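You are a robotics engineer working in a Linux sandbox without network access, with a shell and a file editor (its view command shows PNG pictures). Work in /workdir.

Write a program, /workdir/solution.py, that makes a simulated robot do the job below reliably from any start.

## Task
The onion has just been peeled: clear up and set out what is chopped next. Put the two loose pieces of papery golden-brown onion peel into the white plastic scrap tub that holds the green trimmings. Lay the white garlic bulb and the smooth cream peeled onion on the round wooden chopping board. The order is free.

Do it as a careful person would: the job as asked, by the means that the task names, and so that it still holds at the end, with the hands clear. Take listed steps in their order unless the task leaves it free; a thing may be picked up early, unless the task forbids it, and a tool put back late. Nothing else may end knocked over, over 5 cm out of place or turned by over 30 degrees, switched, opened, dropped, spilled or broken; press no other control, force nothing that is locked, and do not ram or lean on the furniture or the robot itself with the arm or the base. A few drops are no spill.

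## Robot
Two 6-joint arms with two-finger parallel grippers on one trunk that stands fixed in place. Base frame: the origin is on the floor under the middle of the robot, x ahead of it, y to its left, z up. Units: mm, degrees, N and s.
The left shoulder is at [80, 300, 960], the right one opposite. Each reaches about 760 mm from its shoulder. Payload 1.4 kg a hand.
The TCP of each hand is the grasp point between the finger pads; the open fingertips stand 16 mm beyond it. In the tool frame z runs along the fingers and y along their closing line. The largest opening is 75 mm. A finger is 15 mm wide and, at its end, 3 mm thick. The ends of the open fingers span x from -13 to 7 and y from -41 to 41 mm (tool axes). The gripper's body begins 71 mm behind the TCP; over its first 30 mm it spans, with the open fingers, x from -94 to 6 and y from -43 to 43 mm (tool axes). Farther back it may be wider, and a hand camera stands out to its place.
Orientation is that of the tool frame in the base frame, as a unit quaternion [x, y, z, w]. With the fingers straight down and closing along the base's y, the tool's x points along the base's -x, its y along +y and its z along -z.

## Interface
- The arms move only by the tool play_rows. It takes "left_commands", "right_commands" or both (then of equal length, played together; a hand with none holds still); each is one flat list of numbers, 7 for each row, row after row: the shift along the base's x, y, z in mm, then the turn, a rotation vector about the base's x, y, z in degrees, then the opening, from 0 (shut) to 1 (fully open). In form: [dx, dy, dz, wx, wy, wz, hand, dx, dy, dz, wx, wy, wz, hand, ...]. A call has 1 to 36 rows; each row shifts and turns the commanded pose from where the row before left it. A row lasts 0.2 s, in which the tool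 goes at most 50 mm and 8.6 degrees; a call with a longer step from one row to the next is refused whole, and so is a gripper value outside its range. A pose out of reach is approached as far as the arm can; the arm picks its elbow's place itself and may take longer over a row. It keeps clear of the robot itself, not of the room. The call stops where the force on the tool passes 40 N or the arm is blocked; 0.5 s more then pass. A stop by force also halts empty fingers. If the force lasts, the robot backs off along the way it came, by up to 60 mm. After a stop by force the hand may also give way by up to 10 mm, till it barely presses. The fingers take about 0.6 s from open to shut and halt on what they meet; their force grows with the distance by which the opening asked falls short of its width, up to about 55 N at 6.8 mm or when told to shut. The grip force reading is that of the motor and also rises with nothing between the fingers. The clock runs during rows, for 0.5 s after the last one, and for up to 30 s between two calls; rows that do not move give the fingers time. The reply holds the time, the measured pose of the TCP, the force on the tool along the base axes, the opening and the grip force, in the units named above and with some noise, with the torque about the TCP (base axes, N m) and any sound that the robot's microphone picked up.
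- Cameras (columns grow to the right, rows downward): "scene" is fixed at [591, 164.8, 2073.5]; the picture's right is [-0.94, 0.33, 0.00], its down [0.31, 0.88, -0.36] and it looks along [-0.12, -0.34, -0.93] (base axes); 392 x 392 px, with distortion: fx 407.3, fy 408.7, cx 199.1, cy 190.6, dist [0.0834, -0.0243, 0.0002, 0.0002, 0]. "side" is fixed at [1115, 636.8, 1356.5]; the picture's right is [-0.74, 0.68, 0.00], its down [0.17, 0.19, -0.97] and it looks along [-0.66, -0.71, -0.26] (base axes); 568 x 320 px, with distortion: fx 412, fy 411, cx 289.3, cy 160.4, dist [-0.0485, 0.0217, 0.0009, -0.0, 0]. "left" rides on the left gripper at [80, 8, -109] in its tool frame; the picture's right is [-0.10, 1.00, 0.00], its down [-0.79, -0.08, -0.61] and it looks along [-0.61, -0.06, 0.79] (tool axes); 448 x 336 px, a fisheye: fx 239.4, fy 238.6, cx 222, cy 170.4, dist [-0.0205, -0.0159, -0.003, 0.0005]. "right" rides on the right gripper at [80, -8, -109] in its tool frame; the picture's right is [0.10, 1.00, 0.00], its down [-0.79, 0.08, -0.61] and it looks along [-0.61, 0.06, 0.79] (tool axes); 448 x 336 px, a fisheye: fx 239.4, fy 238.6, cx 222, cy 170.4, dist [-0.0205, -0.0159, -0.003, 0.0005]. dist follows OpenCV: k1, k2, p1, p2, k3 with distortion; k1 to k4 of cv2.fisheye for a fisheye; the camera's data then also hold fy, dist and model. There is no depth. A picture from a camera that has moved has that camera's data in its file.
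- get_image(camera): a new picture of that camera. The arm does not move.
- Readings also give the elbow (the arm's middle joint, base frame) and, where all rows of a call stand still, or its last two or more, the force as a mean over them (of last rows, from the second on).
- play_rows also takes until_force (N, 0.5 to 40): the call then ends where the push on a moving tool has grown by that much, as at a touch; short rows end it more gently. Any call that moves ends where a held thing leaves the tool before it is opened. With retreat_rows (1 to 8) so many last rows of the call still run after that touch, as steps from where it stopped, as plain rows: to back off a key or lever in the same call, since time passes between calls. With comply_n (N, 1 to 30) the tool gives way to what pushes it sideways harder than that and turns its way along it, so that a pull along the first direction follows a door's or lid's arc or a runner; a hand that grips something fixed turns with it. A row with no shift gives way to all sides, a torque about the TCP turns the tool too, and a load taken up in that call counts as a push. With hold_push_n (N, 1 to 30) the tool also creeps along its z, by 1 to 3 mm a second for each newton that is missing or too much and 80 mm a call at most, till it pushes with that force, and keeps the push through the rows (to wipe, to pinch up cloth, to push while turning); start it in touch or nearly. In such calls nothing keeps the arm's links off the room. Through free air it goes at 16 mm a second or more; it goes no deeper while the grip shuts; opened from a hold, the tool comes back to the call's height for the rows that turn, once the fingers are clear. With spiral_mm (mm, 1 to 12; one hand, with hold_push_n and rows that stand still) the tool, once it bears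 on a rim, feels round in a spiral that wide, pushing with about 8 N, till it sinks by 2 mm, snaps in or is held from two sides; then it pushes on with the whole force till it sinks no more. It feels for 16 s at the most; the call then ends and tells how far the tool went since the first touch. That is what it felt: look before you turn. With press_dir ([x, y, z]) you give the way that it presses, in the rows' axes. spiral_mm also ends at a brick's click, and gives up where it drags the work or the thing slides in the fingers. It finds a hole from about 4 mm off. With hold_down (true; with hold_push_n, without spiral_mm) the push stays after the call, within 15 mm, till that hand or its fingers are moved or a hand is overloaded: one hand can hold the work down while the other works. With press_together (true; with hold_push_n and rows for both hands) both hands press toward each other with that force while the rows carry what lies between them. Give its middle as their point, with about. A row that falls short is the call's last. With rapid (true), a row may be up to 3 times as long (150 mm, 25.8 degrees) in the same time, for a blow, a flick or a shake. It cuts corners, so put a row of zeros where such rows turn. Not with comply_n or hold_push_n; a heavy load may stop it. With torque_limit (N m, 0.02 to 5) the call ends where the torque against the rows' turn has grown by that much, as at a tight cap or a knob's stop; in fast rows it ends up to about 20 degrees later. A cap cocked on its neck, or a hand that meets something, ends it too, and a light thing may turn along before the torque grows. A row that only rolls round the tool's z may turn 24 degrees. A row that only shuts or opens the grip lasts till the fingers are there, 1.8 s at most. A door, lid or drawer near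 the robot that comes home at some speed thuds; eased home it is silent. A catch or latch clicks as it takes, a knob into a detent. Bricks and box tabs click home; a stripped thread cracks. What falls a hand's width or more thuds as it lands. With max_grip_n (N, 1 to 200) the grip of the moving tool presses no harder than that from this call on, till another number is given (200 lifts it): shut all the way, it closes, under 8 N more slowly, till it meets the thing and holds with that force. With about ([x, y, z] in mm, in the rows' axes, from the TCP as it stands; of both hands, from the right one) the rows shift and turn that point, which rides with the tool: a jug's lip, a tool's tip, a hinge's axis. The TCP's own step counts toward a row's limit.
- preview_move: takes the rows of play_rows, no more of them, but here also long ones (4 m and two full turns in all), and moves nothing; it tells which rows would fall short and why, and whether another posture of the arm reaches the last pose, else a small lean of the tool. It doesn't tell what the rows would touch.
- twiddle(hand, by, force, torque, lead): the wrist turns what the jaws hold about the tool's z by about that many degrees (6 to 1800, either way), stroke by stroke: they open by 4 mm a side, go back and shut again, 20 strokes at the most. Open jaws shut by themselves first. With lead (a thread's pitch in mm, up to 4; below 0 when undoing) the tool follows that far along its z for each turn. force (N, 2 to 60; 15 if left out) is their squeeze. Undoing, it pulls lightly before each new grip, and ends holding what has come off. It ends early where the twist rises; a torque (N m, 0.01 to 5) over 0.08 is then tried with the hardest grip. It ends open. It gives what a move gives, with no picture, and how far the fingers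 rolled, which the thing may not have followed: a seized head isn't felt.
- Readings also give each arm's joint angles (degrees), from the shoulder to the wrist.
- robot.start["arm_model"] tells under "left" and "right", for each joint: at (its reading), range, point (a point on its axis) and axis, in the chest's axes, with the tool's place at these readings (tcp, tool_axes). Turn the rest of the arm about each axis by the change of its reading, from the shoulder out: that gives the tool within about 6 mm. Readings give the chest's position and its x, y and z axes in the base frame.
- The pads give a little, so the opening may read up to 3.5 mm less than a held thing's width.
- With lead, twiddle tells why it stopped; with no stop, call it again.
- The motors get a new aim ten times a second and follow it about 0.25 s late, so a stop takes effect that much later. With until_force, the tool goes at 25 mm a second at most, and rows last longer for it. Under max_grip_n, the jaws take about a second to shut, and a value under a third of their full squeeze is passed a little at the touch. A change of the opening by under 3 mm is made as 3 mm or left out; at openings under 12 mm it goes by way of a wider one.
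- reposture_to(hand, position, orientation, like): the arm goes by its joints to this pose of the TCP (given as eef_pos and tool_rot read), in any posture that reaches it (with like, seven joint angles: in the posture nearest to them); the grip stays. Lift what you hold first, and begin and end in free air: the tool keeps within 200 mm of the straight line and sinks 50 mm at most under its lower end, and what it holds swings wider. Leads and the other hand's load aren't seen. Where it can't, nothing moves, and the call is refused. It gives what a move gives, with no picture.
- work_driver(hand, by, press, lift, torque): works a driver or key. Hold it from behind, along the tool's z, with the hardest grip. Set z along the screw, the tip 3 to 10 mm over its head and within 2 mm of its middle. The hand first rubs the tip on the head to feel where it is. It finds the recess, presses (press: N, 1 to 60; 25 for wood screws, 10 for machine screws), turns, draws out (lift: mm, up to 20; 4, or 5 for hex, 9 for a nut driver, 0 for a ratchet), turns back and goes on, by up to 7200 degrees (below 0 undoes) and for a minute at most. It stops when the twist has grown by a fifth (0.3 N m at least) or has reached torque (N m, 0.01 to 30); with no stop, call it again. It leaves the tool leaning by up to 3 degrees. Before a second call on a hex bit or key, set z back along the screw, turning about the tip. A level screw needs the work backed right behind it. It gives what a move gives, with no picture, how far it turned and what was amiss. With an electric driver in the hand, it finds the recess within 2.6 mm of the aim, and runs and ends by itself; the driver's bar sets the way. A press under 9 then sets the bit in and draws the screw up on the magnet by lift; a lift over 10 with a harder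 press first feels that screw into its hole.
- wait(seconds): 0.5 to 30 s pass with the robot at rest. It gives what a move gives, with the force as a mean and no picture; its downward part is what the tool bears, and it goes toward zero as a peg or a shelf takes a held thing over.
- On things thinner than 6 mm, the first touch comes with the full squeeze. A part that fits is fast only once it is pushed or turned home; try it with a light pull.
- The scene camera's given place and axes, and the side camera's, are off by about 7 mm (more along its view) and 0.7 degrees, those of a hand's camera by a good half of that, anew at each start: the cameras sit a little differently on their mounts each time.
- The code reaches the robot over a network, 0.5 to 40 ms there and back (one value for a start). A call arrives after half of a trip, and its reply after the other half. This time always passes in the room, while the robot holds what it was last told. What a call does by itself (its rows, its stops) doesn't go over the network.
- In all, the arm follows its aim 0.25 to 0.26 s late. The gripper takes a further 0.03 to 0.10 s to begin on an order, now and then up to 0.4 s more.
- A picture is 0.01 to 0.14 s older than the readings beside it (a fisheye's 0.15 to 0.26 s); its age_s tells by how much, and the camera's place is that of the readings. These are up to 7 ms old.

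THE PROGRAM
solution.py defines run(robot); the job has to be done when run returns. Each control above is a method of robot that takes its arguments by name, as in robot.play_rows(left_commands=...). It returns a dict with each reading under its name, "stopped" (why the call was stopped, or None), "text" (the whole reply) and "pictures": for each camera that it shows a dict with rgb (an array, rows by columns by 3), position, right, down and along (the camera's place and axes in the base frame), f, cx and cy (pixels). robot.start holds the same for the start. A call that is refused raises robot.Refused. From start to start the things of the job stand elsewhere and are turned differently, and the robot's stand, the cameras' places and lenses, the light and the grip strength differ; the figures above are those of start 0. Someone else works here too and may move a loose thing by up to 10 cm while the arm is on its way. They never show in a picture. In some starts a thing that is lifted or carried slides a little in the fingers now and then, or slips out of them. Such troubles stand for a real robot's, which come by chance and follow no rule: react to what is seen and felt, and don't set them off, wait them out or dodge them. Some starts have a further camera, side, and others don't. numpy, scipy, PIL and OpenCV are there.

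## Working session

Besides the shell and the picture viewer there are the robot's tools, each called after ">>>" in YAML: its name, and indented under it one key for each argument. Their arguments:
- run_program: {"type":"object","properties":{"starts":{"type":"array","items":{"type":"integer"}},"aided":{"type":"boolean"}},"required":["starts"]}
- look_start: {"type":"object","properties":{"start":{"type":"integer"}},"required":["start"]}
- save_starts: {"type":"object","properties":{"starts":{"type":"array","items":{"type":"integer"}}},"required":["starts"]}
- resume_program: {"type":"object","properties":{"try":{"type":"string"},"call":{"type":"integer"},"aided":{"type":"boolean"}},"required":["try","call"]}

Start 0 reads:
t: 0.0
left_eef_pos: [305.0, 299.1, 1032.9]
left_tool_rot: [0.005, 1.0, 0.001, -0.001]
left_contact_force: [0.3, -0.1, -0.5]
left_moment: [0.01, 0.01, -0.02]
left_width: 74.9
left_gripper_force: 0.0
left_joint angles: [0.4, 4.8, 0.0, 87.5, 87.8, 90.1, -0.2]
left_elbow: [101.9, 300.0, 1223.0]
right_eef_pos: [238.1, -461.5, 1034.2]
right_tool_rot: [0.004, 1.0, -0.001, 0.003]
right_contact_force: [-0.1, 0.3, -0.5]
right_moment: [0.04, 0.03, -0.05]
right_width: 74.9
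right_gripper_force: 0.1
right_joint angles: [-36.2, 1.4, 0.0, 90.8, 87.6, 89.8, -35.8]
right_elbow: [81.0, -316.2, 1223.9]
chest position: [0.0, -0.2, 960.0]
chest axes: [[1.0, 0.0, 0.0], [0.0, 1.0, 0.0], [0.0, 0.0, 1.0]]
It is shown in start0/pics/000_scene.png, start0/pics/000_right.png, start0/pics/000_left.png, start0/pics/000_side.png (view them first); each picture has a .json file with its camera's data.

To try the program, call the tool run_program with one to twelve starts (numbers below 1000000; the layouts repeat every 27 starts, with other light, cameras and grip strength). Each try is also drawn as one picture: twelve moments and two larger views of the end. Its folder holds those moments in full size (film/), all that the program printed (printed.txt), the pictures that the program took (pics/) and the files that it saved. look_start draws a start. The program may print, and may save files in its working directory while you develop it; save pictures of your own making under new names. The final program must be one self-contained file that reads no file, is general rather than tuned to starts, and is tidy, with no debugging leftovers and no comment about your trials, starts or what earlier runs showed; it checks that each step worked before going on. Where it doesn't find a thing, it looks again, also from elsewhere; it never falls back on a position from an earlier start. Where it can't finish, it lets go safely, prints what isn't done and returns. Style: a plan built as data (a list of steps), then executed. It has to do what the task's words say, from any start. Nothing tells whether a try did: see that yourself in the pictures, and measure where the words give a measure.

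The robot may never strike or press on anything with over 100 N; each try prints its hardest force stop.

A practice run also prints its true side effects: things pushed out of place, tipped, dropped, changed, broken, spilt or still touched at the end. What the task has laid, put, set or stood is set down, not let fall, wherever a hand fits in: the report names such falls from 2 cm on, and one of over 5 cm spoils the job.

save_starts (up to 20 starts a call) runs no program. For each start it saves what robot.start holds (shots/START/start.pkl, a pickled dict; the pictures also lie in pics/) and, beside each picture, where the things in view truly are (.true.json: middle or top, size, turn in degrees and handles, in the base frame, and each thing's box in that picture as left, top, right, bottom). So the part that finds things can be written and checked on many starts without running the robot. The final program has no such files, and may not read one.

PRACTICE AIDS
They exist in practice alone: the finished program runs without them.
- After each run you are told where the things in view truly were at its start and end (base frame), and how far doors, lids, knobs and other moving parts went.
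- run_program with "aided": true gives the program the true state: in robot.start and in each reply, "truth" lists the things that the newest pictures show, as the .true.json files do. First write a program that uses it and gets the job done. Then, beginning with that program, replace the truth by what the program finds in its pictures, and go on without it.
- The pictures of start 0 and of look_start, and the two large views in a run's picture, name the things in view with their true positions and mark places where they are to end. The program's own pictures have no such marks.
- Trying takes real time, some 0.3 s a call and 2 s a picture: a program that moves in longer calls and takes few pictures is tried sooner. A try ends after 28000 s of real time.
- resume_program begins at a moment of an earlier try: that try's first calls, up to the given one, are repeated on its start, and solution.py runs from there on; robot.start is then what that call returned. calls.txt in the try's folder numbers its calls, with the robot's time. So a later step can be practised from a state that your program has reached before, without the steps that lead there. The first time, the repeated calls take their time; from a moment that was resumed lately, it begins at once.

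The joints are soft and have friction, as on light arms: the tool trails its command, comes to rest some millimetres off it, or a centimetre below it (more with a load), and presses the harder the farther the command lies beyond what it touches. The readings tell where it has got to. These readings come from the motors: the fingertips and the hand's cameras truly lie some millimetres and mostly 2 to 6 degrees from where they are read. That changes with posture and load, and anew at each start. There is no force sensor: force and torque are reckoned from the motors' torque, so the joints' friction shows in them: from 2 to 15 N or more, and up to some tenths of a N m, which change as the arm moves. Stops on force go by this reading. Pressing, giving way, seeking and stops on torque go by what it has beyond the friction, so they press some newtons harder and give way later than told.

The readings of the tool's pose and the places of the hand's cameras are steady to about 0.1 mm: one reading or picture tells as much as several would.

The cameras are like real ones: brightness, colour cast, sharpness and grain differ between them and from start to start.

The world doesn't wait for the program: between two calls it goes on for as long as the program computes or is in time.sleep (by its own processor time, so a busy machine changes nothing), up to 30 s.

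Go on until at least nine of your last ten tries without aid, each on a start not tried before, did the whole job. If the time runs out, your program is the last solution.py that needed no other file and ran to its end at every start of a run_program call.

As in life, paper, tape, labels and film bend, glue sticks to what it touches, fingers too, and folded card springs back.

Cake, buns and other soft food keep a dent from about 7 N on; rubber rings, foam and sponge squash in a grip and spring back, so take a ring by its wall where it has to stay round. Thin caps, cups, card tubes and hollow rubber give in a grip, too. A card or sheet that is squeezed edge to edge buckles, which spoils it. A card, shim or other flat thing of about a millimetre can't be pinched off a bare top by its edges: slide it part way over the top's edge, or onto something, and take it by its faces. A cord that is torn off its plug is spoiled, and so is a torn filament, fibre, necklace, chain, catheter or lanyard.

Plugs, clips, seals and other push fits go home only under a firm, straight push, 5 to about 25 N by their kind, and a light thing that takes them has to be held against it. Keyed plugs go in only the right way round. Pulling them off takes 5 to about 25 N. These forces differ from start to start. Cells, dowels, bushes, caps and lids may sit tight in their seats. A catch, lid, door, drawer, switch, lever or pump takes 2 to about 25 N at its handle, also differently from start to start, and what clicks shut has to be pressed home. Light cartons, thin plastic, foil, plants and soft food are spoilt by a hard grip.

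```bash
cd /workdir; ls -laR . | head -50; cat start0/pics/*.json; nproc; free -g; python3 -c "import cv2, numpy, scipy; print(cv2.__version__, numpy.__version__, scipy.__version__)"; pip list 2>/dev/null
```

```text
.:
total 16
drwxr-xr-x  4 agent agent 4096 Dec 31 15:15 .
drwxr-xr-x 22 root  root  4096 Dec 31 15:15 ..
drwxr-xr-x  2 agent agent 4096 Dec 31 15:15 pics
drwxr-xr-x  3 agent agent 4096 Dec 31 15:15 start0

./pics:
total 8
drwxr-xr-x 2 agent agent 4096 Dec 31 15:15 .
drwxr-xr-x 4 agent agent 4096 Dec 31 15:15 ..

./start0:
total 12
drwxr-xr-x 3 agent agent 4096 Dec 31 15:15 .
drwxr-xr-x 4 agent agent 4096 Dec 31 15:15 ..
drwxr-xr-x 2 agent agent 4096 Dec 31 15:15 pics

./start0/pics:
total 996
drwxr-xr-x 2 agent agent   4096 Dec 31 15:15 .
drwxr-xr-x 3 agent agent   4096 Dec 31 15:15 ..
-rw-r--r-- 1 agent agent    273 Jan  1  1970 000_left.json
-rw-r--r-- 1 agent agent 233799 Jan  1  1970 000_left.png
-rw-r--r-- 1 agent agent    274 Jan  1  1970 000_right.json
-rw-r--r-- 1 agent agent 238355 Jan  1  1970 000_right.png
-rw-r--r-- 1 agent agent    272 Jan  1  1970 000_scene.json
-rw-r--r-- 1 agent agent 232949 Jan  1  1970 000_scene.png
-rw-r--r-- 1 agent agent    273 Jan  1  1970 000_side.json
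-rw-r--r-- 1 agent agent 280536 Jan  1  1970 000_side.png
{"position": [225.3, 306.8, 1142.3], "right": [0.1076, 0.9941, 0.0016], "down": [0.7881, -0.0863, 0.6095], "along": [0.6061, -0.0644, -0.7928], "f": 239.4, "cx": 222.0, "cy": 170.4, "fy": 238.6, "dist": [-0.0205, -0.0159, -0.003, 0.0005], "model": "fisheye", "age_s": 0.24}{"position": [156.2, -468.3, 1143.5], "right": [-0.0911, 0.9959, -0.0024], "down": [0.7843, 0.0733, 0.616], "along": [0.6135, 0.0542, -0.7878], "f": 239.4, "cx": 222.0, "cy": 170.4, "fy": 238.6, "dist": [-0.0205, -0.0159, -0.003, 0.0005], "model": "fisheye", "age_s": 0.213}{"position": [591.0, 164.8, 2073.5], "right": [-0.9434, 0.3318, 0.0], "down": [0.309, 0.8784, -0.3646], "along": [-0.121, -0.3439, -0.9312], "f": 407.3, "cx": 199.1, "cy": 190.6, "fy": 408.7, "dist": [0.0834, -0.0243, 0.0002, 0.0002, 0], "model": "radial", "age_s": 0.054}{"position": [1115.0, 636.8, 1356.5], "right": [-0.7353, 0.6778, 0.0], "down": [0.1738, 0.1885, -0.9666], "along": [-0.6551, -0.7107, -0.2564], "f": 412.0, "cx": 289.3, "cy": 160.4, "fy": 411.0, "dist": [-0.0485, 0.0217, 0.0009, -0.0, 0], "model": "radial", "age_s": 0.062}2
               total        used        free      shared  buff/cache   available
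Mem:               3           0           3           0           0           3
Swap:              0           0           0
4.12.0 2.3.5 1.16.1
```

View /workdir/start0/pics/000_scene.png

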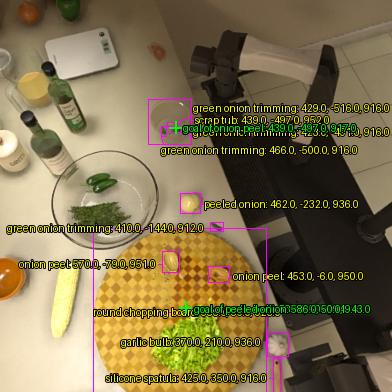

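View /workdir/start0/pics/000_right.png

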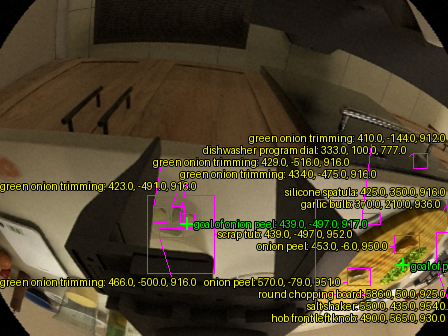

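View /workdir/start0/pics/000_left.png

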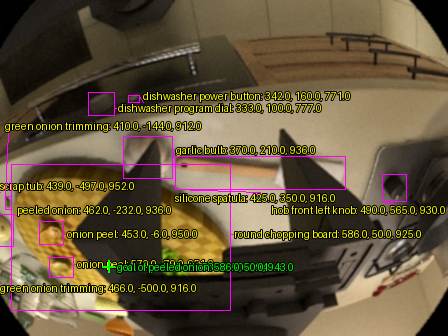

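View /workdir/start0/pics/000_side.png

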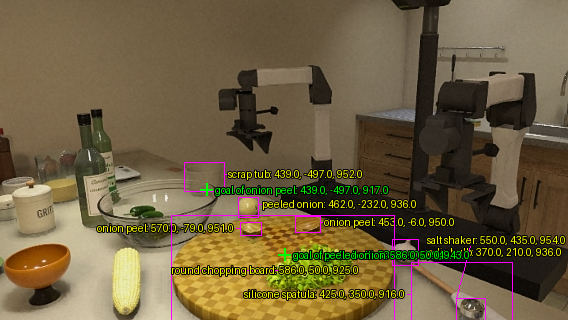

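>>> save_starts:
  starts: [0,1,2,3,4,5,6,7,8,9,10,11,12,13,14,15,16,17,18,19]

```text
shots/0: start.pkl, pics/000_scene.true.json, pics/000_right.true.json, pics/000_left.true.json, pics/000_side.true.json
shots/1: start.pkl, pics/000_scene.true.json, pics/000_right.true.json, pics/000_left.true.json, pics/000_side.true.json
shots/2: start.pkl, pics/000_scene.true.json, pics/000_right.true.json, pics/000_left.true.json, pics/000_side.true.json
shots/3: start.pkl, pics/000_scene.true.json, pics/000_right.true.json, pics/000_left.true.json, pics/000_side.true.json
shots/4: start.pkl, pics/000_scene.true.json, pics/000_right.true.json, pics/000_left.true.json, pics/000_side.true.json
shots/5: start.pkl, pics/000_scene.true.json, pics/000_right.true.json, pics/000_left.true.json, pics/000_side.true.json
shots/6: start.pkl, pics/000_scene.true.json, pics/000_right.true.json, pics/000_left.true.json, pics/000_side.true.json
shots/7: start.pkl, pics/000_scene.true.json, pics/000_right.true.json, pics/000_left.true.json, pics/000_side.true.json
shots/8: start.pkl, pics/000_scene.true.json, pics/000_right.true.json, pics/000_left.true.json, pics/000_side.true.json
shots/9: start.pkl, pics/000_scene.true.json, pics/000_right.true.json, pics/000_left.true.json, pics/000_side.true.json
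shots/10: start.pkl, pics/000_scene.true.json, pics/000_right.true.json, pics/000_left.true.json, pics/000_side.true.json
shots/11: start.pkl, pics/000_scene.true.json, pics/000_right.true.json, pics/000_left.true.json, pics/000_side.true.json
shots/12: start.pkl, pics/000_scene.true.json, pics/000_right.true.json, pics/000_left.true.json, pics/000_side.true.json
shots/13: start.pkl, pics/000_scene.true.json, pics/000_right.true.json, pics/000_left.true.json, pics/000_side.true.json
shots/14: start.pkl, pics/000_scene.true.json, pics/000_right.true.json, pics/000_left.true.json, pics/000_side.true.json
shots/15: start.pkl, pics/000_scene.true.json, pics/000_right.true.json, pics/000_left.true.json, pics/000_side.true.json
shots/16: start.pkl, pics/000_scene.true.json, pics/000_right.true.json, pics/000_left.true.json, pics/000_side.true.json
shots/17: start.pkl, pics/000_scene.true.json, pics/000_right.true.json, pics/000_left.true.json, pics/000_side.true.json
shots/18: start.pkl, pics/000_scene.true.json, pics/000_right.true.json, pics/000_left.true.json, pics/000_side.true.json
shots/19: start.pkl, pics/000_scene.true.json, pics/000_right.true.json, pics/000_left.true.json, pics/000_side.true.json
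```

```bash
cd /workdir; ls -R shots/0 shots/1; for f in shots/0/pics/*.true.json; do echo $f; cat $f; echo; done; python3 -c "
import pickle
s=pickle.load(open('shots/0/start.pkl','rb'))
for k,v in s.items():
    if k=='pictures':
        for c,p in v.items(): print(c,{a:(b if a!='rgb' else b.shape) for a,b in p.items()})
    else: print(k,repr(v))
"
```

```text
shots/0:
pics
start.pkl

shots/0/pics:
000_left.json
000_left.png
000_left.true.json
000_right.json
000_right.png
000_right.true.json
000_scene.json
000_scene.png
000_scene.true.json
000_side.json
000_side.png
000_side.true.json

shots/1:
pics
start.pkl

shots/1/pics:
000_left.json
000_left.png
000_left.true.json
000_right.json
000_right.png
000_right.true.json
000_scene.json
000_scene.png
000_scene.true.json
000_side.json
000_side.png
000_side.true.json
shots/0/pics/000_left.true.json
{"time_s": 0.0, "things": [{"name": "onion peel", "centre": [453.0, -6.0, 950.0], "size": [62.0, 41.0, 21.0], "yaw": 140.0, "tilt": 36, "foot_top_z": [922.0, 977.0], "box": [39, 221, 63, 244]}, {"name": "scrap tub", "centre": [439.0, -497.0, 952.0], "size": [128.0, 125.0, 85.0], "yaw": -108.0, "tilt": 0, "foot_top_z": [910.0, 995.0], "box": [-32, 210, -17, 249]}, {"name": "onion peel", "centre": [570.0, -79.0, 951.0], "size": [62.0, 41.0, 21.0], "yaw": -90.0, "tilt": 0, "foot_top_z": [940.0, 961.0], "box": [49, 257, 73, 277]}, {"name": "garlic bulb", "centre": [370.0, 210.0, 936.0], "size": [56.0, 56.0, 51.0], "yaw": -90.0, "tilt": 0, "foot_top_z": [910.0, 961.0], "box": [123, 136, 172, 178]}, {"name": "round chopping board", "centre": [586.0, 50.0, 925.0], "size": [457.0, 457.0, 30.0], "yaw": -155.0, "tilt": 0, "foot_top_z": [910.0, 940.0], "box": [11, 164, 230, 310]}, {"name": "peeled onion", "centre": [462.0, -232.0, 936.0],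 "size": [58.0, 61.0, 57.0], "yaw": -89.0, "tilt": 21, "foot_top_z": [895.0, 978.0], "box": [-11, 214, 13, 246]}, {"name": "silicone spatula", "centre": [425.0, 350.0, 916.0], "size": [226.0, 54.0, 13.0], "yaw": 70.0, "tilt": 0, "foot_top_z": [910.0, 923.0], "handles": [[411.0, 311.0, 917.0]], "box": [175, 156, 345, 189]}, {"name": "green onion trimming", "centre": [423.0, -491.0, 916.0], "size": [32.0, 12.0, 5.0], "yaw": -13.0, "tilt": 0, "foot_top_z": [914.0, 919.0]}, {"name": "green onion trimming", "centre": [434.0, -475.0, 916.0], "size": [32.0, 12.0, 5.0], "yaw": -28.0, "tilt": 0, "foot_top_z": [914.0, 919.0]}, {"name": "green onion trimming", "centre": [429.0, -516.0, 916.0], "size": [32.0, 12.0, 5.0], "yaw": -23.0, "tilt": 0, "foot_top_z": [914.0, 919.0]}, {"name": "green onion trimming", "centre": [466.0, -500.0, 916.0], "size": [32.0, 12.0, 5.0], "yaw": -98.0, "tilt": 0, "foot_top_z": [914.0, 919.0], "box": [-30, 221, -25, 226]}, {"name": "salt shaker", "centre": [550.0, 435.0, 954.0], "size": [42.0, 42.0, 88.0], "yaw": -90.0, "tilt": 0, "foot_top_z": [910.0, 998.0]}, {"name": "dishwasher power button", "centre": [342.0, 160.0, 771.0], "handles": [[340.0, 160.0, 771.0]], "moves": "slides", "axis": [1.0, 0.0, 0.0], "now": -0.0, "shut_open": [0.0, 2.0], "box": [128, 95, 139, 102]}, {"name": "dishwasher program dial", "centre": [333.0, 100.0, 777.0], "handles": [[330.0, 100.0, 777.0]], "moves": "turns", "axis": [1.0, 0.0, 0.0], "pivot": [344.0, 100.0, 777.0], "now": 0.0, "shut_open": [0.0, 240.0], "box": [88, 92, 114, 115]}, {"name": "hob front left knob", "centre": [490.0, 565.0, 930.0], "handles": [[490.0, 565.0, 933.0]], "moves": "turns", "axis": [0.0, 0.0, -1.0], "pivot": [490.0, 565.0, 916.0], "now": 0.0, "shut_open": [0.0, 160.0], "box": [382, 174, 406, 201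]}, {"name": "green onion trimming", "centre": [410.0, -144.0, 912.0], "size": [36.0, 12.0, 5.0], "yaw": -55.0, "tilt": 0, "foot_top_z": [910.0, 915.0], "box": [5, 196, 11, 209]}]}
shots/0/pics/000_right.true.json
{"time_s": 0.0, "things": [{"name": "onion peel", "centre": [453.0, -6.0, 950.0], "size": [62.0, 41.0, 21.0], "yaw": 140.0, "tilt": 36, "foot_top_z": [922.0, 977.0], "box": [394, 235, 419, 253]}, {"name": "scrap tub", "centre": [439.0, -497.0, 952.0], "size": [128.0, 125.0, 85.0], "yaw": -108.0, "tilt": 0, "foot_top_z": [910.0, 995.0], "box": [147, 195, 214, 273]}, {"name": "onion peel", "centre": [570.0, -79.0, 951.0], "size": [62.0, 41.0, 21.0], "yaw": -90.0, "tilt": 0, "foot_top_z": [940.0, 961.0], "box": [347, 268, 370, 285]}, {"name": "garlic bulb", "centre": [370.0, 210.0, 936.0], "size": [56.0, 56.0, 51.0], "yaw": -90.0, "tilt": 0, "foot_top_z": [910.0, 961.0], "box": [447, 199, 465, 223]}, {"name": "round chopping board", "centre": [586.0, 50.0, 925.0], "size": [457.0, 457.0, 30.0], "yaw": -155.0, "tilt": 0, "foot_top_z": [910.0, 940.0], "box": [315, 199, 451, 309]}, {"name": "peeled onion", "centre": [462.0, -232.0, 936.0], "size": [58.0, 61.0, 57.0], "yaw": -89.0, "tilt": 21, "foot_top_z": [895.0, 978.0]}, {"name": "silicone spatula", "centre": [425.0, 350.0, 916.0], "size": [226.0, 54.0, 13.0], "yaw": 70.0, "tilt": 0, "foot_top_z": [910.0, 923.0], "handles": [[411.0, 311.0, 917.0]], "box": [454, 215, 465, 232]}, {"name": "green onion trimming", "centre": [423.0, -491.0, 916.0], "size": [32.0, 12.0, 5.0], "yaw": -13.0, "tilt": 0, "foot_top_z": [914.0, 919.0], "box": [171, 206, 184, 223]}, {"name": "green onion trimming", "centre": [434.0, -475.0, 916.0], "size": [32.0, 12.0, 5.0], "yaw": -28.0, "tilt": 0, "foot_top_z": [914.0, 919.0], "box": [180, 213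, 194, 228]}, {"name": "green onion trimming", "centre": [429.0, -516.0, 916.0], "size": [32.0, 12.0, 5.0], "yaw": -23.0, "tilt": 0, "foot_top_z": [914.0, 919.0], "box": [153, 207, 167, 222]}, {"name": "green onion trimming", "centre": [466.0, -500.0, 916.0], "size": [32.0, 12.0, 5.0], "yaw": -98.0, "tilt": 0, "foot_top_z": [914.0, 919.0], "box": [159, 228, 183, 237]}, {"name": "salt shaker", "centre": [550.0, 435.0, 954.0], "size": [42.0, 42.0, 88.0], "yaw": -90.0, "tilt": 0, "foot_top_z": [910.0, 998.0], "box": [436, 232, 460, 268]}, {"name": "dishwasher power button", "centre": [342.0, 160.0, 771.0], "handles": [[340.0, 160.0, 771.0]], "moves": "slides", "axis": [1.0, 0.0, 0.0], "now": -0.0, "shut_open": [0.0, 2.0]}, {"name": "dishwasher program dial", "centre": [333.0, 100.0, 777.0], "handles": [[330.0, 100.0, 777.0]], "moves": "turns", "axis": [1.0, 0.0, 0.0], "pivot": [344.0, 100.0, 777.0], "now": 0.0, "shut_open": [0.0, 240.0], "box": [413, 153, 427, 168]}, {"name": "hob front left knob", "centre": [490.0, 565.0, 930.0], "handles": [[490.0, 565.0, 933.0]], "moves": "turns", "axis": [0.0, 0.0, -1.0], "pivot": [490.0, 565.0, 916.0], "now": 0.0, "shut_open": [0.0, 160.0], "box": [461, 224, 470, 239]}, {"name": "green onion trimming", "centre": [410.0, -144.0, 912.0], "size": [36.0, 12.0, 5.0], "yaw": -55.0, "tilt": 0, "foot_top_z": [910.0, 915.0], "box": [362, 213, 380, 224]}]}
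shots/0/pics/000_scene.true.json
{"time_s": 0.0, "things": [{"name": "onion peel", "centre": [453.0, -6.0, 950.0], "size": [62.0, 41.0, 21.0], "yaw": 140.0, "tilt": 36, "foot_top_z": [922.0, 977.0], "box": [208, 266, 229, 282]}, {"name": "scrap tub", "centre": [439.0, -497.0, 952.0], "size": [128.0, 125.0, 85.0], "yaw": -108.0, "tilt": 0, "foot_top_z": [910.0, 995.0], "box": [148, 99, 191, 144]}, {"name": "onion peel", "centre": [570.0, -79.0, 951.0], "size": [62.0, 41.0, 21.0], "yaw": -90.0, "tilt": 0, "foot_top_z": [940.0, 961.0], "box": [162, 251, 179, 272]}, {"name": "garlic bulb", "centre": [370.0, 210.0, 936.0], "size": [56.0, 56.0, 51.0], "yaw": -90.0, "tilt": 0, "foot_top_z": [910.0, 961.0], "box": [267, 332, 288, 356]}, {"name": "round chopping board", "centre": [586.0, 50.0, 925.0], "size": [457.0, 457.0, 30.0], "yaw": -155.0, "tilt": 0, "foot_top_z": [910.0, 940.0], "box": [93, 228, 266, 394]}, {"name": "peeled onion", "centre": [462.0, -232.0, 936.0], "size": [58.0, 61.0, 57.0], "yaw": -89.0, "tilt": 21, "foot_top_z": [895.0, 978.0], "box": [180, 193, 200, 213]}, {"name": "silicone spatula", "centre": [425.0, 350.0, 916.0], "size": [226.0, 54.0, 13.0], "yaw": 70.0, "tilt": 0, "foot_top_z": [910.0, 923.0], "handles": [[411.0, 311.0, 917.0]], "box": [273, 358, 281, 394]}, {"name": "green onion trimming", "centre": [423.0, -491.0, 916.0], "size": [32.0, 12.0, 5.0], "yaw": -13.0, "tilt": 0, "foot_top_z": [914.0, 919.0], "box": [171, 128, 181, 132]}, {"name": "green onion trimming", "centre": [434.0, -475.0, 916.0], "size": [32.0, 12.0, 5.0], "yaw": -28.0, "tilt": 0, "foot_top_z": [914.0, 919.0]}, {"name": "green onion trimming", "centre": [429.0, -516.0, 916.0], "size": [32.0, 12.0, 5.0], "yaw": -23.0, "tilt": 0, "foot_top_z": [914.0, 919.0], "box": [167, 122, 178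, 126]}, {"name": "green onion trimming", "centre": [466.0, -500.0, 916.0], "size": [32.0, 12.0, 5.0], "yaw": -98.0, "tilt": 0, "foot_top_z": [914.0, 919.0], "box": [161, 126, 166, 136]}, {"name": "salt shaker", "centre": [550.0, 435.0, 954.0], "size": [42.0, 42.0, 88.0], "yaw": -90.0, "tilt": 0, "foot_top_z": [910.0, 998.0]}, {"name": "dishwasher power button", "centre": [342.0, 160.0, 771.0], "handles": [[340.0, 160.0, 771.0]], "moves": "slides", "axis": [1.0, 0.0, 0.0], "now": -0.0, "shut_open": [0.0, 2.0]}, {"name": "dishwasher program dial", "centre": [333.0, 100.0, 777.0], "handles": [[330.0, 100.0, 777.0]], "moves": "turns", "axis": [1.0, 0.0, 0.0], "pivot": [344.0, 100.0, 777.0], "now": 0.0, "shut_open": [0.0, 240.0]}, {"name": "hob front left knob", "centre": [490.0, 565.0, 930.0], "handles": [[490.0, 565.0, 933.0]], "moves": "turns", "axis": [0.0, 0.0, -1.0], "pivot": [490.0, 565.0, 916.0], "now": 0.0, "shut_open": [0.0, 160.0]}, {"name": "green onion trimming", "centre": [410.0, -144.0, 912.0], "size": [36.0, 12.0, 5.0], "yaw": -55.0, "tilt": 0, "foot_top_z": [910.0, 915.0], "box": [210, 222, 223, 231]}]}
shots/0/pics/000_side.true.json
{"time_s": 0.0, "things": [{"name": "onion peel", "centre": [453.0, -6.0, 950.0], "size": [62.0, 41.0, 21.0], "yaw": 140.0, "tilt": 36, "foot_top_z": [922.0, 977.0], "box": [295, 216, 320, 232]}, {"name": "scrap tub", "centre": [439.0, -497.0, 952.0], "size": [128.0, 125.0, 85.0], "yaw": -108.0, "tilt": 0, "foot_top_z": [910.0, 995.0], "box": [184, 162, 224, 191]}, {"name": "onion peel", "centre": [570.0, -79.0, 951.0], "size": [62.0, 41.0, 21.0], "yaw": -90.0, "tilt": 0, "foot_top_z": [940.0, 961.0], "box": [240, 222, 261, 235]}, {"name": "garlic bulb", "centre": [370.0, 210.0, 936.0], "size": [56.0, 56.0, 51.0], "yaw": -90.0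, "tilt": 0, "foot_top_z": [910.0, 961.0], "box": [392, 239, 418, 265]}, {"name": "round chopping board", "centre": [586.0, 50.0, 925.0], "size": [457.0, 457.0, 30.0], "yaw": -155.0, "tilt": 0, "foot_top_z": [910.0, 940.0], "box": [171, 215, 394, 326]}, {"name": "peeled onion", "centre": [462.0, -232.0, 936.0], "size": [58.0, 61.0, 57.0], "yaw": -89.0, "tilt": 21, "foot_top_z": [895.0, 978.0], "box": [238, 197, 258, 217]}, {"name": "silicone spatula", "centre": [425.0, 350.0, 916.0], "size": [226.0, 54.0, 13.0], "yaw": 70.0, "tilt": 0, "foot_top_z": [910.0, 923.0], "handles": [[411.0, 311.0, 917.0]], "box": [411, 262, 512, 326]}, {"name": "green onion trimming", "centre": [423.0, -491.0, 916.0], "size": [32.0, 12.0, 5.0], "yaw": -13.0, "tilt": 0, "foot_top_z": [914.0, 919.0]}, {"name": "green onion trimming", "centre": [434.0, -475.0, 916.0], "size": [32.0, 12.0, 5.0], "yaw": -28.0, "tilt": 0, "foot_top_z": [914.0, 919.0]}, {"name": "green onion trimming", "centre": [429.0, -516.0, 916.0], "size": [32.0, 12.0, 5.0], "yaw": -23.0, "tilt": 0, "foot_top_z": [914.0, 919.0]}, {"name": "green onion trimming", "centre": [466.0, -500.0, 916.0], "size": [32.0, 12.0, 5.0], "yaw": -98.0, "tilt": 0, "foot_top_z": [914.0, 919.0]}, {"name": "salt shaker", "centre": [550.0, 435.0, 954.0], "size": [42.0, 42.0, 88.0], "yaw": -90.0, "tilt": 0, "foot_top_z": [910.0, 998.0], "box": [456, 298, 485, 326]}, {"name": "dishwasher power button", "centre": [342.0, 160.0, 771.0], "handles": [[340.0, 160.0, 771.0]], "moves": "slides", "axis": [1.0, 0.0, 0.0], "now": -0.0, "shut_open": [0.0, 2.0]}, {"name": "dishwasher program dial", "centre": [333.0, 100.0, 777.0], "handles": [[330.0, 100.0, 777.0]], "moves": "turns", "axis": [1.0, 0.0, 0.0], "pivot": [344.0, 100.0, 777.0], "now": 0.0, "shut_open":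 [0.0, 240.0]}, {"name": "hob front left knob", "centre": [490.0, 565.0, 930.0], "handles": [[490.0, 565.0, 933.0]], "moves": "turns", "axis": [0.0, 0.0, -1.0], "pivot": [490.0, 565.0, 916.0], "now": 0.0, "shut_open": [0.0, 160.0]}, {"name": "green onion trimming", "centre": [410.0, -144.0, 912.0], "size": [36.0, 12.0, 5.0], "yaw": -55.0, "tilt": 0, "foot_top_z": [910.0, 915.0]}]}
stopped None
text 't: 0.0\nleft_eef_pos: [305.0, 299.1, 1032.9]\nleft_tool_rot: [0.005, 1.0, 0.001, -0.001]\nleft_contact_force: [0.3, -0.1, -0.5]\nleft_moment: [0.01, 0.01, -0.02]\nleft_width: 74.9\nleft_gripper_force: 0.0\nleft_joint angles: [0.4, 4.8, 0.0, 87.5, 87.8, 90.1, -0.2]\nleft_elbow: [101.9, 300.0, 1223.0]\nright_eef_pos: [238.1, -461.5, 1034.2]\nright_tool_rot: [0.004, 1.0, -0.001, 0.003]\nright_contact_force: [-0.1, 0.3, -0.5]\nright_moment: [0.04, 0.03, -0.05]\nright_width: 74.9\nright_gripper_force: 0.1\nright_joint angles: [-36.2, 1.4, 0.0, 90.8, 87.6, 89.8, -35.8]\nright_elbow: [81.0, -316.2, 1223.9]\nchest position: [0.0, -0.2, 960.0]\nchest axes: [[1.0, 0.0, 0.0], [0.0, 1.0, 0.0], [0.0, 0.0, 1.0]]'
t 0.0
left_eef_pos [305.0, 299.1, 1032.9]
left_tool_rot [0.005, 1.0, 0.001, -0.001]
left_contact_force [0.3, -0.1, -0.5]
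left_moment [0.01, 0.01, -0.02]
left_width 74.9
left_gripper_force 0.0
left_joint angles [0.4, 4.8, 0.0, 87.5, 87.8, 90.1, -0.2]
left_elbow [101.9, 300.0, 1223.0]
right_eef_pos [238.1, -461.5, 1034.2]
right_tool_rot [0.004, 1.0, -0.001, 0.003]
right_contact_force [-0.1, 0.3, -0.5]
right_moment [0.04, 0.03, -0.05]
right_width 74.9
right_gripper_force 0.1
right_joint angles [-36.2, 1.4, 0.0, 90.8, 87.6, 89.8, -35.8]
right_elbow [81.0, -316.2, 1223.9]
chest position [0.0, -0.2, 960.0]
chest axes [[1.0, 0.0, 0.0], [0.0, 1.0, 0.0], [0.0, 0.0, 1.0]]
scene {'position': array([ 591. ,  164.8, 2073.5]), 'right': array([-0.9434,  0.3318,  0.    ]), 'down': array([ 0.309 ,  0.8784, -0.3646]), 'along': array([-0.121 , -0.3439, -0.9312]), 'f': 407.3, 'cx': 199.1, 'cy': 190.6, 'fy': 408.7, 'dist': array([ 0.0834, -0.0243,  0.0002,  0.0002,  0.    ]), 'model': 'radial', 'age_s': 0.054, 'rgb': (392, 392, 3)}
right {'position': array([ 156.2, -468.3, 1143.5]), 'right': array([-0.0911,  0.9959, -0.0024]), 'down': array([0.7843, 0.0733, 0.616 ]), 'along': array([ 0.6135,  0.0542, -0.7878]), 'f': 239.4, 'cx': 222.0, 'cy': 170.4, 'fy': 238.6, 'dist': array([-0.0205, -0.0159, -0.003 ,  0.0005]), 'model': 'fisheye', 'age_s': 0.213, 'rgb': (336, 448, 3)}
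left {'position': array([ 225.3,  306.8, 1142.3]), 'right': array([0.1076, 0.9941, 0.0016]), 'down': array([ 0.7881, -0.0863,  0.6095]), 'along': array([ 0.6061, -0.0644, -0.7928]), 'f': 239.4, 'cx': 222.0, 'cy': 170.4, 'fy': 238.6, 'dist': array([-0.0205, -0.0159, -0.003 ,  0.0005]), 'model': 'fisheye', 'age_s': 0.24, 'rgb': (336, 448, 3)}
side {'position': array([1115. ,  636.8, 1356.5]), 'right': array([-0.7353,  0.6778,  0.    ]), 'down': array([ 0.1738,  0.1885, -0.9666]), 'along': array([-0.6551, -0.7107, -0.2564]), 'f': 412.0, 'cx': 289.3, 'cy': 160.4, 'fy': 411.0, 'dist': array([-0.0485,  0.0217,  0.0009, -0.    ,  0.    ]), 'model': 'radial', 'age_s': 0.062, 'rgb': (320, 568, 3)}
arm_model {'left': {'at': [0.38, 4.85, 0.0, 87.5, 87.77, 90.15, -0.23], 'range': [[-148.0, 173.0], [-88.0, 118.0], [0.0, 0.0], [2.0, 175.0], [-88.0, 88.0], [2.0, 178.0], [-118.0, 118.0]], 'point': [[60.0, 300.0, -40.9], [80.0, 299.8, 0.0], [80.0, 299.8, 0.0], [102.3, 299.7, 263.1], [349.5, 298.1, 313.0], [388.9, 297.8, 238.9], [349.3, 298.2, 203.7]], 'axis': [[0.0, 0.0, -1.0], [0.0066, 1.0, 0.0], [0.0, 0.0, 0.0], [0.0066, 1.0, 0.0], [0.0066, 1.0, 0.0], [1.0, -0.0066, -0.002], [0.002, -0.0026, 1.0]], 'slides': [False, False, False, False, False, False, False], 'tcp': [305.1, 299.0, 72.8], 'tool_axes': [[-0.9999, 0.0106, 0.002], [0.0106, 0.9999, 0.0026], [-0.002, 0.0026, -1.0]]}, 'right': {'at': [-36.18, 1.37, 0.0, 90.75, 87.56, 89.84, -35.8], 'range': [[-148.0, 173.0], [-88.0, 118.0], [0.0, 0.0], [2.0, 175.0], [-88.0, 88.0], [2.0, 178.0], [-118.0, 118.0]], 'point': [[60.0, -300.0, -40.9], [76.2, -311.8, 0.0], [76.2, -311.8, 0.0], [81.2, -315.5, 263.9], [280.6, -461.4, 314.8], [312.8, -485.0, 241.0], [281.2, -461.7, 205.5]], 'axis': [[0.0, 0.0, 1.0], [0.5904, 0.8071, 0.0], [0.0, 0.0, 0.0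], [0.5904, 0.8071, 0.0], [0.5904, 0.8071, 0.0], [-0.8071, 0.5904, -0.0056], [0.0062, -0.001, -1.0]], 'slides': [False, False, False, False, False, False, False], 'tcp': [238.0, -461.5, 74.2], 'tool_axes': [[-1.0, 0.0066, -0.0062], [0.0066, 1.0, -0.001], [0.0062, -0.001, -1.0]]}}
```

>>> save_starts:
  starts: [20,21,22,23,24,25,26,27,28,29,30,31,32,33,34,35,36,37,38,39]

```text
shots/20: start.pkl, pics/000_scene.true.json, pics/000_right.true.json, pics/000_left.true.json, pics/000_side.true.json
shots/21: start.pkl, pics/000_scene.true.json, pics/000_right.true.json, pics/000_left.true.json, pics/000_side.true.json
shots/22: start.pkl, pics/000_scene.true.json, pics/000_right.true.json, pics/000_left.true.json, pics/000_side.true.json
shots/23: start.pkl, pics/000_scene.true.json, pics/000_right.true.json, pics/000_left.true.json, pics/000_side.true.json
shots/24: start.pkl, pics/000_scene.true.json, pics/000_right.true.json, pics/000_left.true.json, pics/000_side.true.json
shots/25: start.pkl, pics/000_scene.true.json, pics/000_right.true.json, pics/000_left.true.json, pics/000_side.true.json
shots/26: start.pkl, pics/000_scene.true.json, pics/000_right.true.json, pics/000_left.true.json, pics/000_side.true.json
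shots/27: start.pkl, pics/000_scene.true.json, pics/000_right.true.json, pics/000_left.true.json, pics/000_side.true.json
shots/28: start.pkl, pics/000_scene.true.json, pics/000_right.true.json, pics/000_left.true.json, pics/000_side.true.json
shots/29: start.pkl, pics/000_scene.true.json, pics/000_right.true.json, pics/000_left.true.json, pics/000_side.true.json
shots/30: start.pkl, pics/000_scene.true.json, pics/000_right.true.json, pics/000_left.true.json, pics/000_side.true.json
shots/31: start.pkl, pics/000_scene.true.json, pics/000_right.true.json, pics/000_left.true.json, pics/000_side.true.json
shots/32: start.pkl, pics/000_scene.true.json, pics/000_right.true.json, pics/000_left.true.json, pics/000_side.true.json
shots/33: start.pkl, pics/000_scene.true.json, pics/000_right.true.json, pics/000_left.true.json, pics/000_side.true.json
shots/34: start.pkl, pics/000_scene.true.json, pics/000_right.true.json, pics/000_left.true.json, pics/000_side.true.json
shots/35: start.pkl, pics/000_scene.true.json, pics/000_right.true.json, pics/000_left.true.json, pics/000_side.true.json
shots/36: start.pkl, pics/000_scene.true.json, pics/000_right.true.json, pics/000_left.true.json, pics/000_side.true.json
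shots/37: start.pkl, pics/000_scene.true.json, pics/000_right.true.json, pics/000_left.true.json, pics/000_side.true.json
shots/38: start.pkl, pics/000_scene.true.json, pics/000_right.true.json, pics/000_left.true.json, pics/000_side.true.json
shots/39: start.pkl, pics/000_scene.true.json, pics/000_right.true.json, pics/000_left.true.json, pics/000_side.true.json
```

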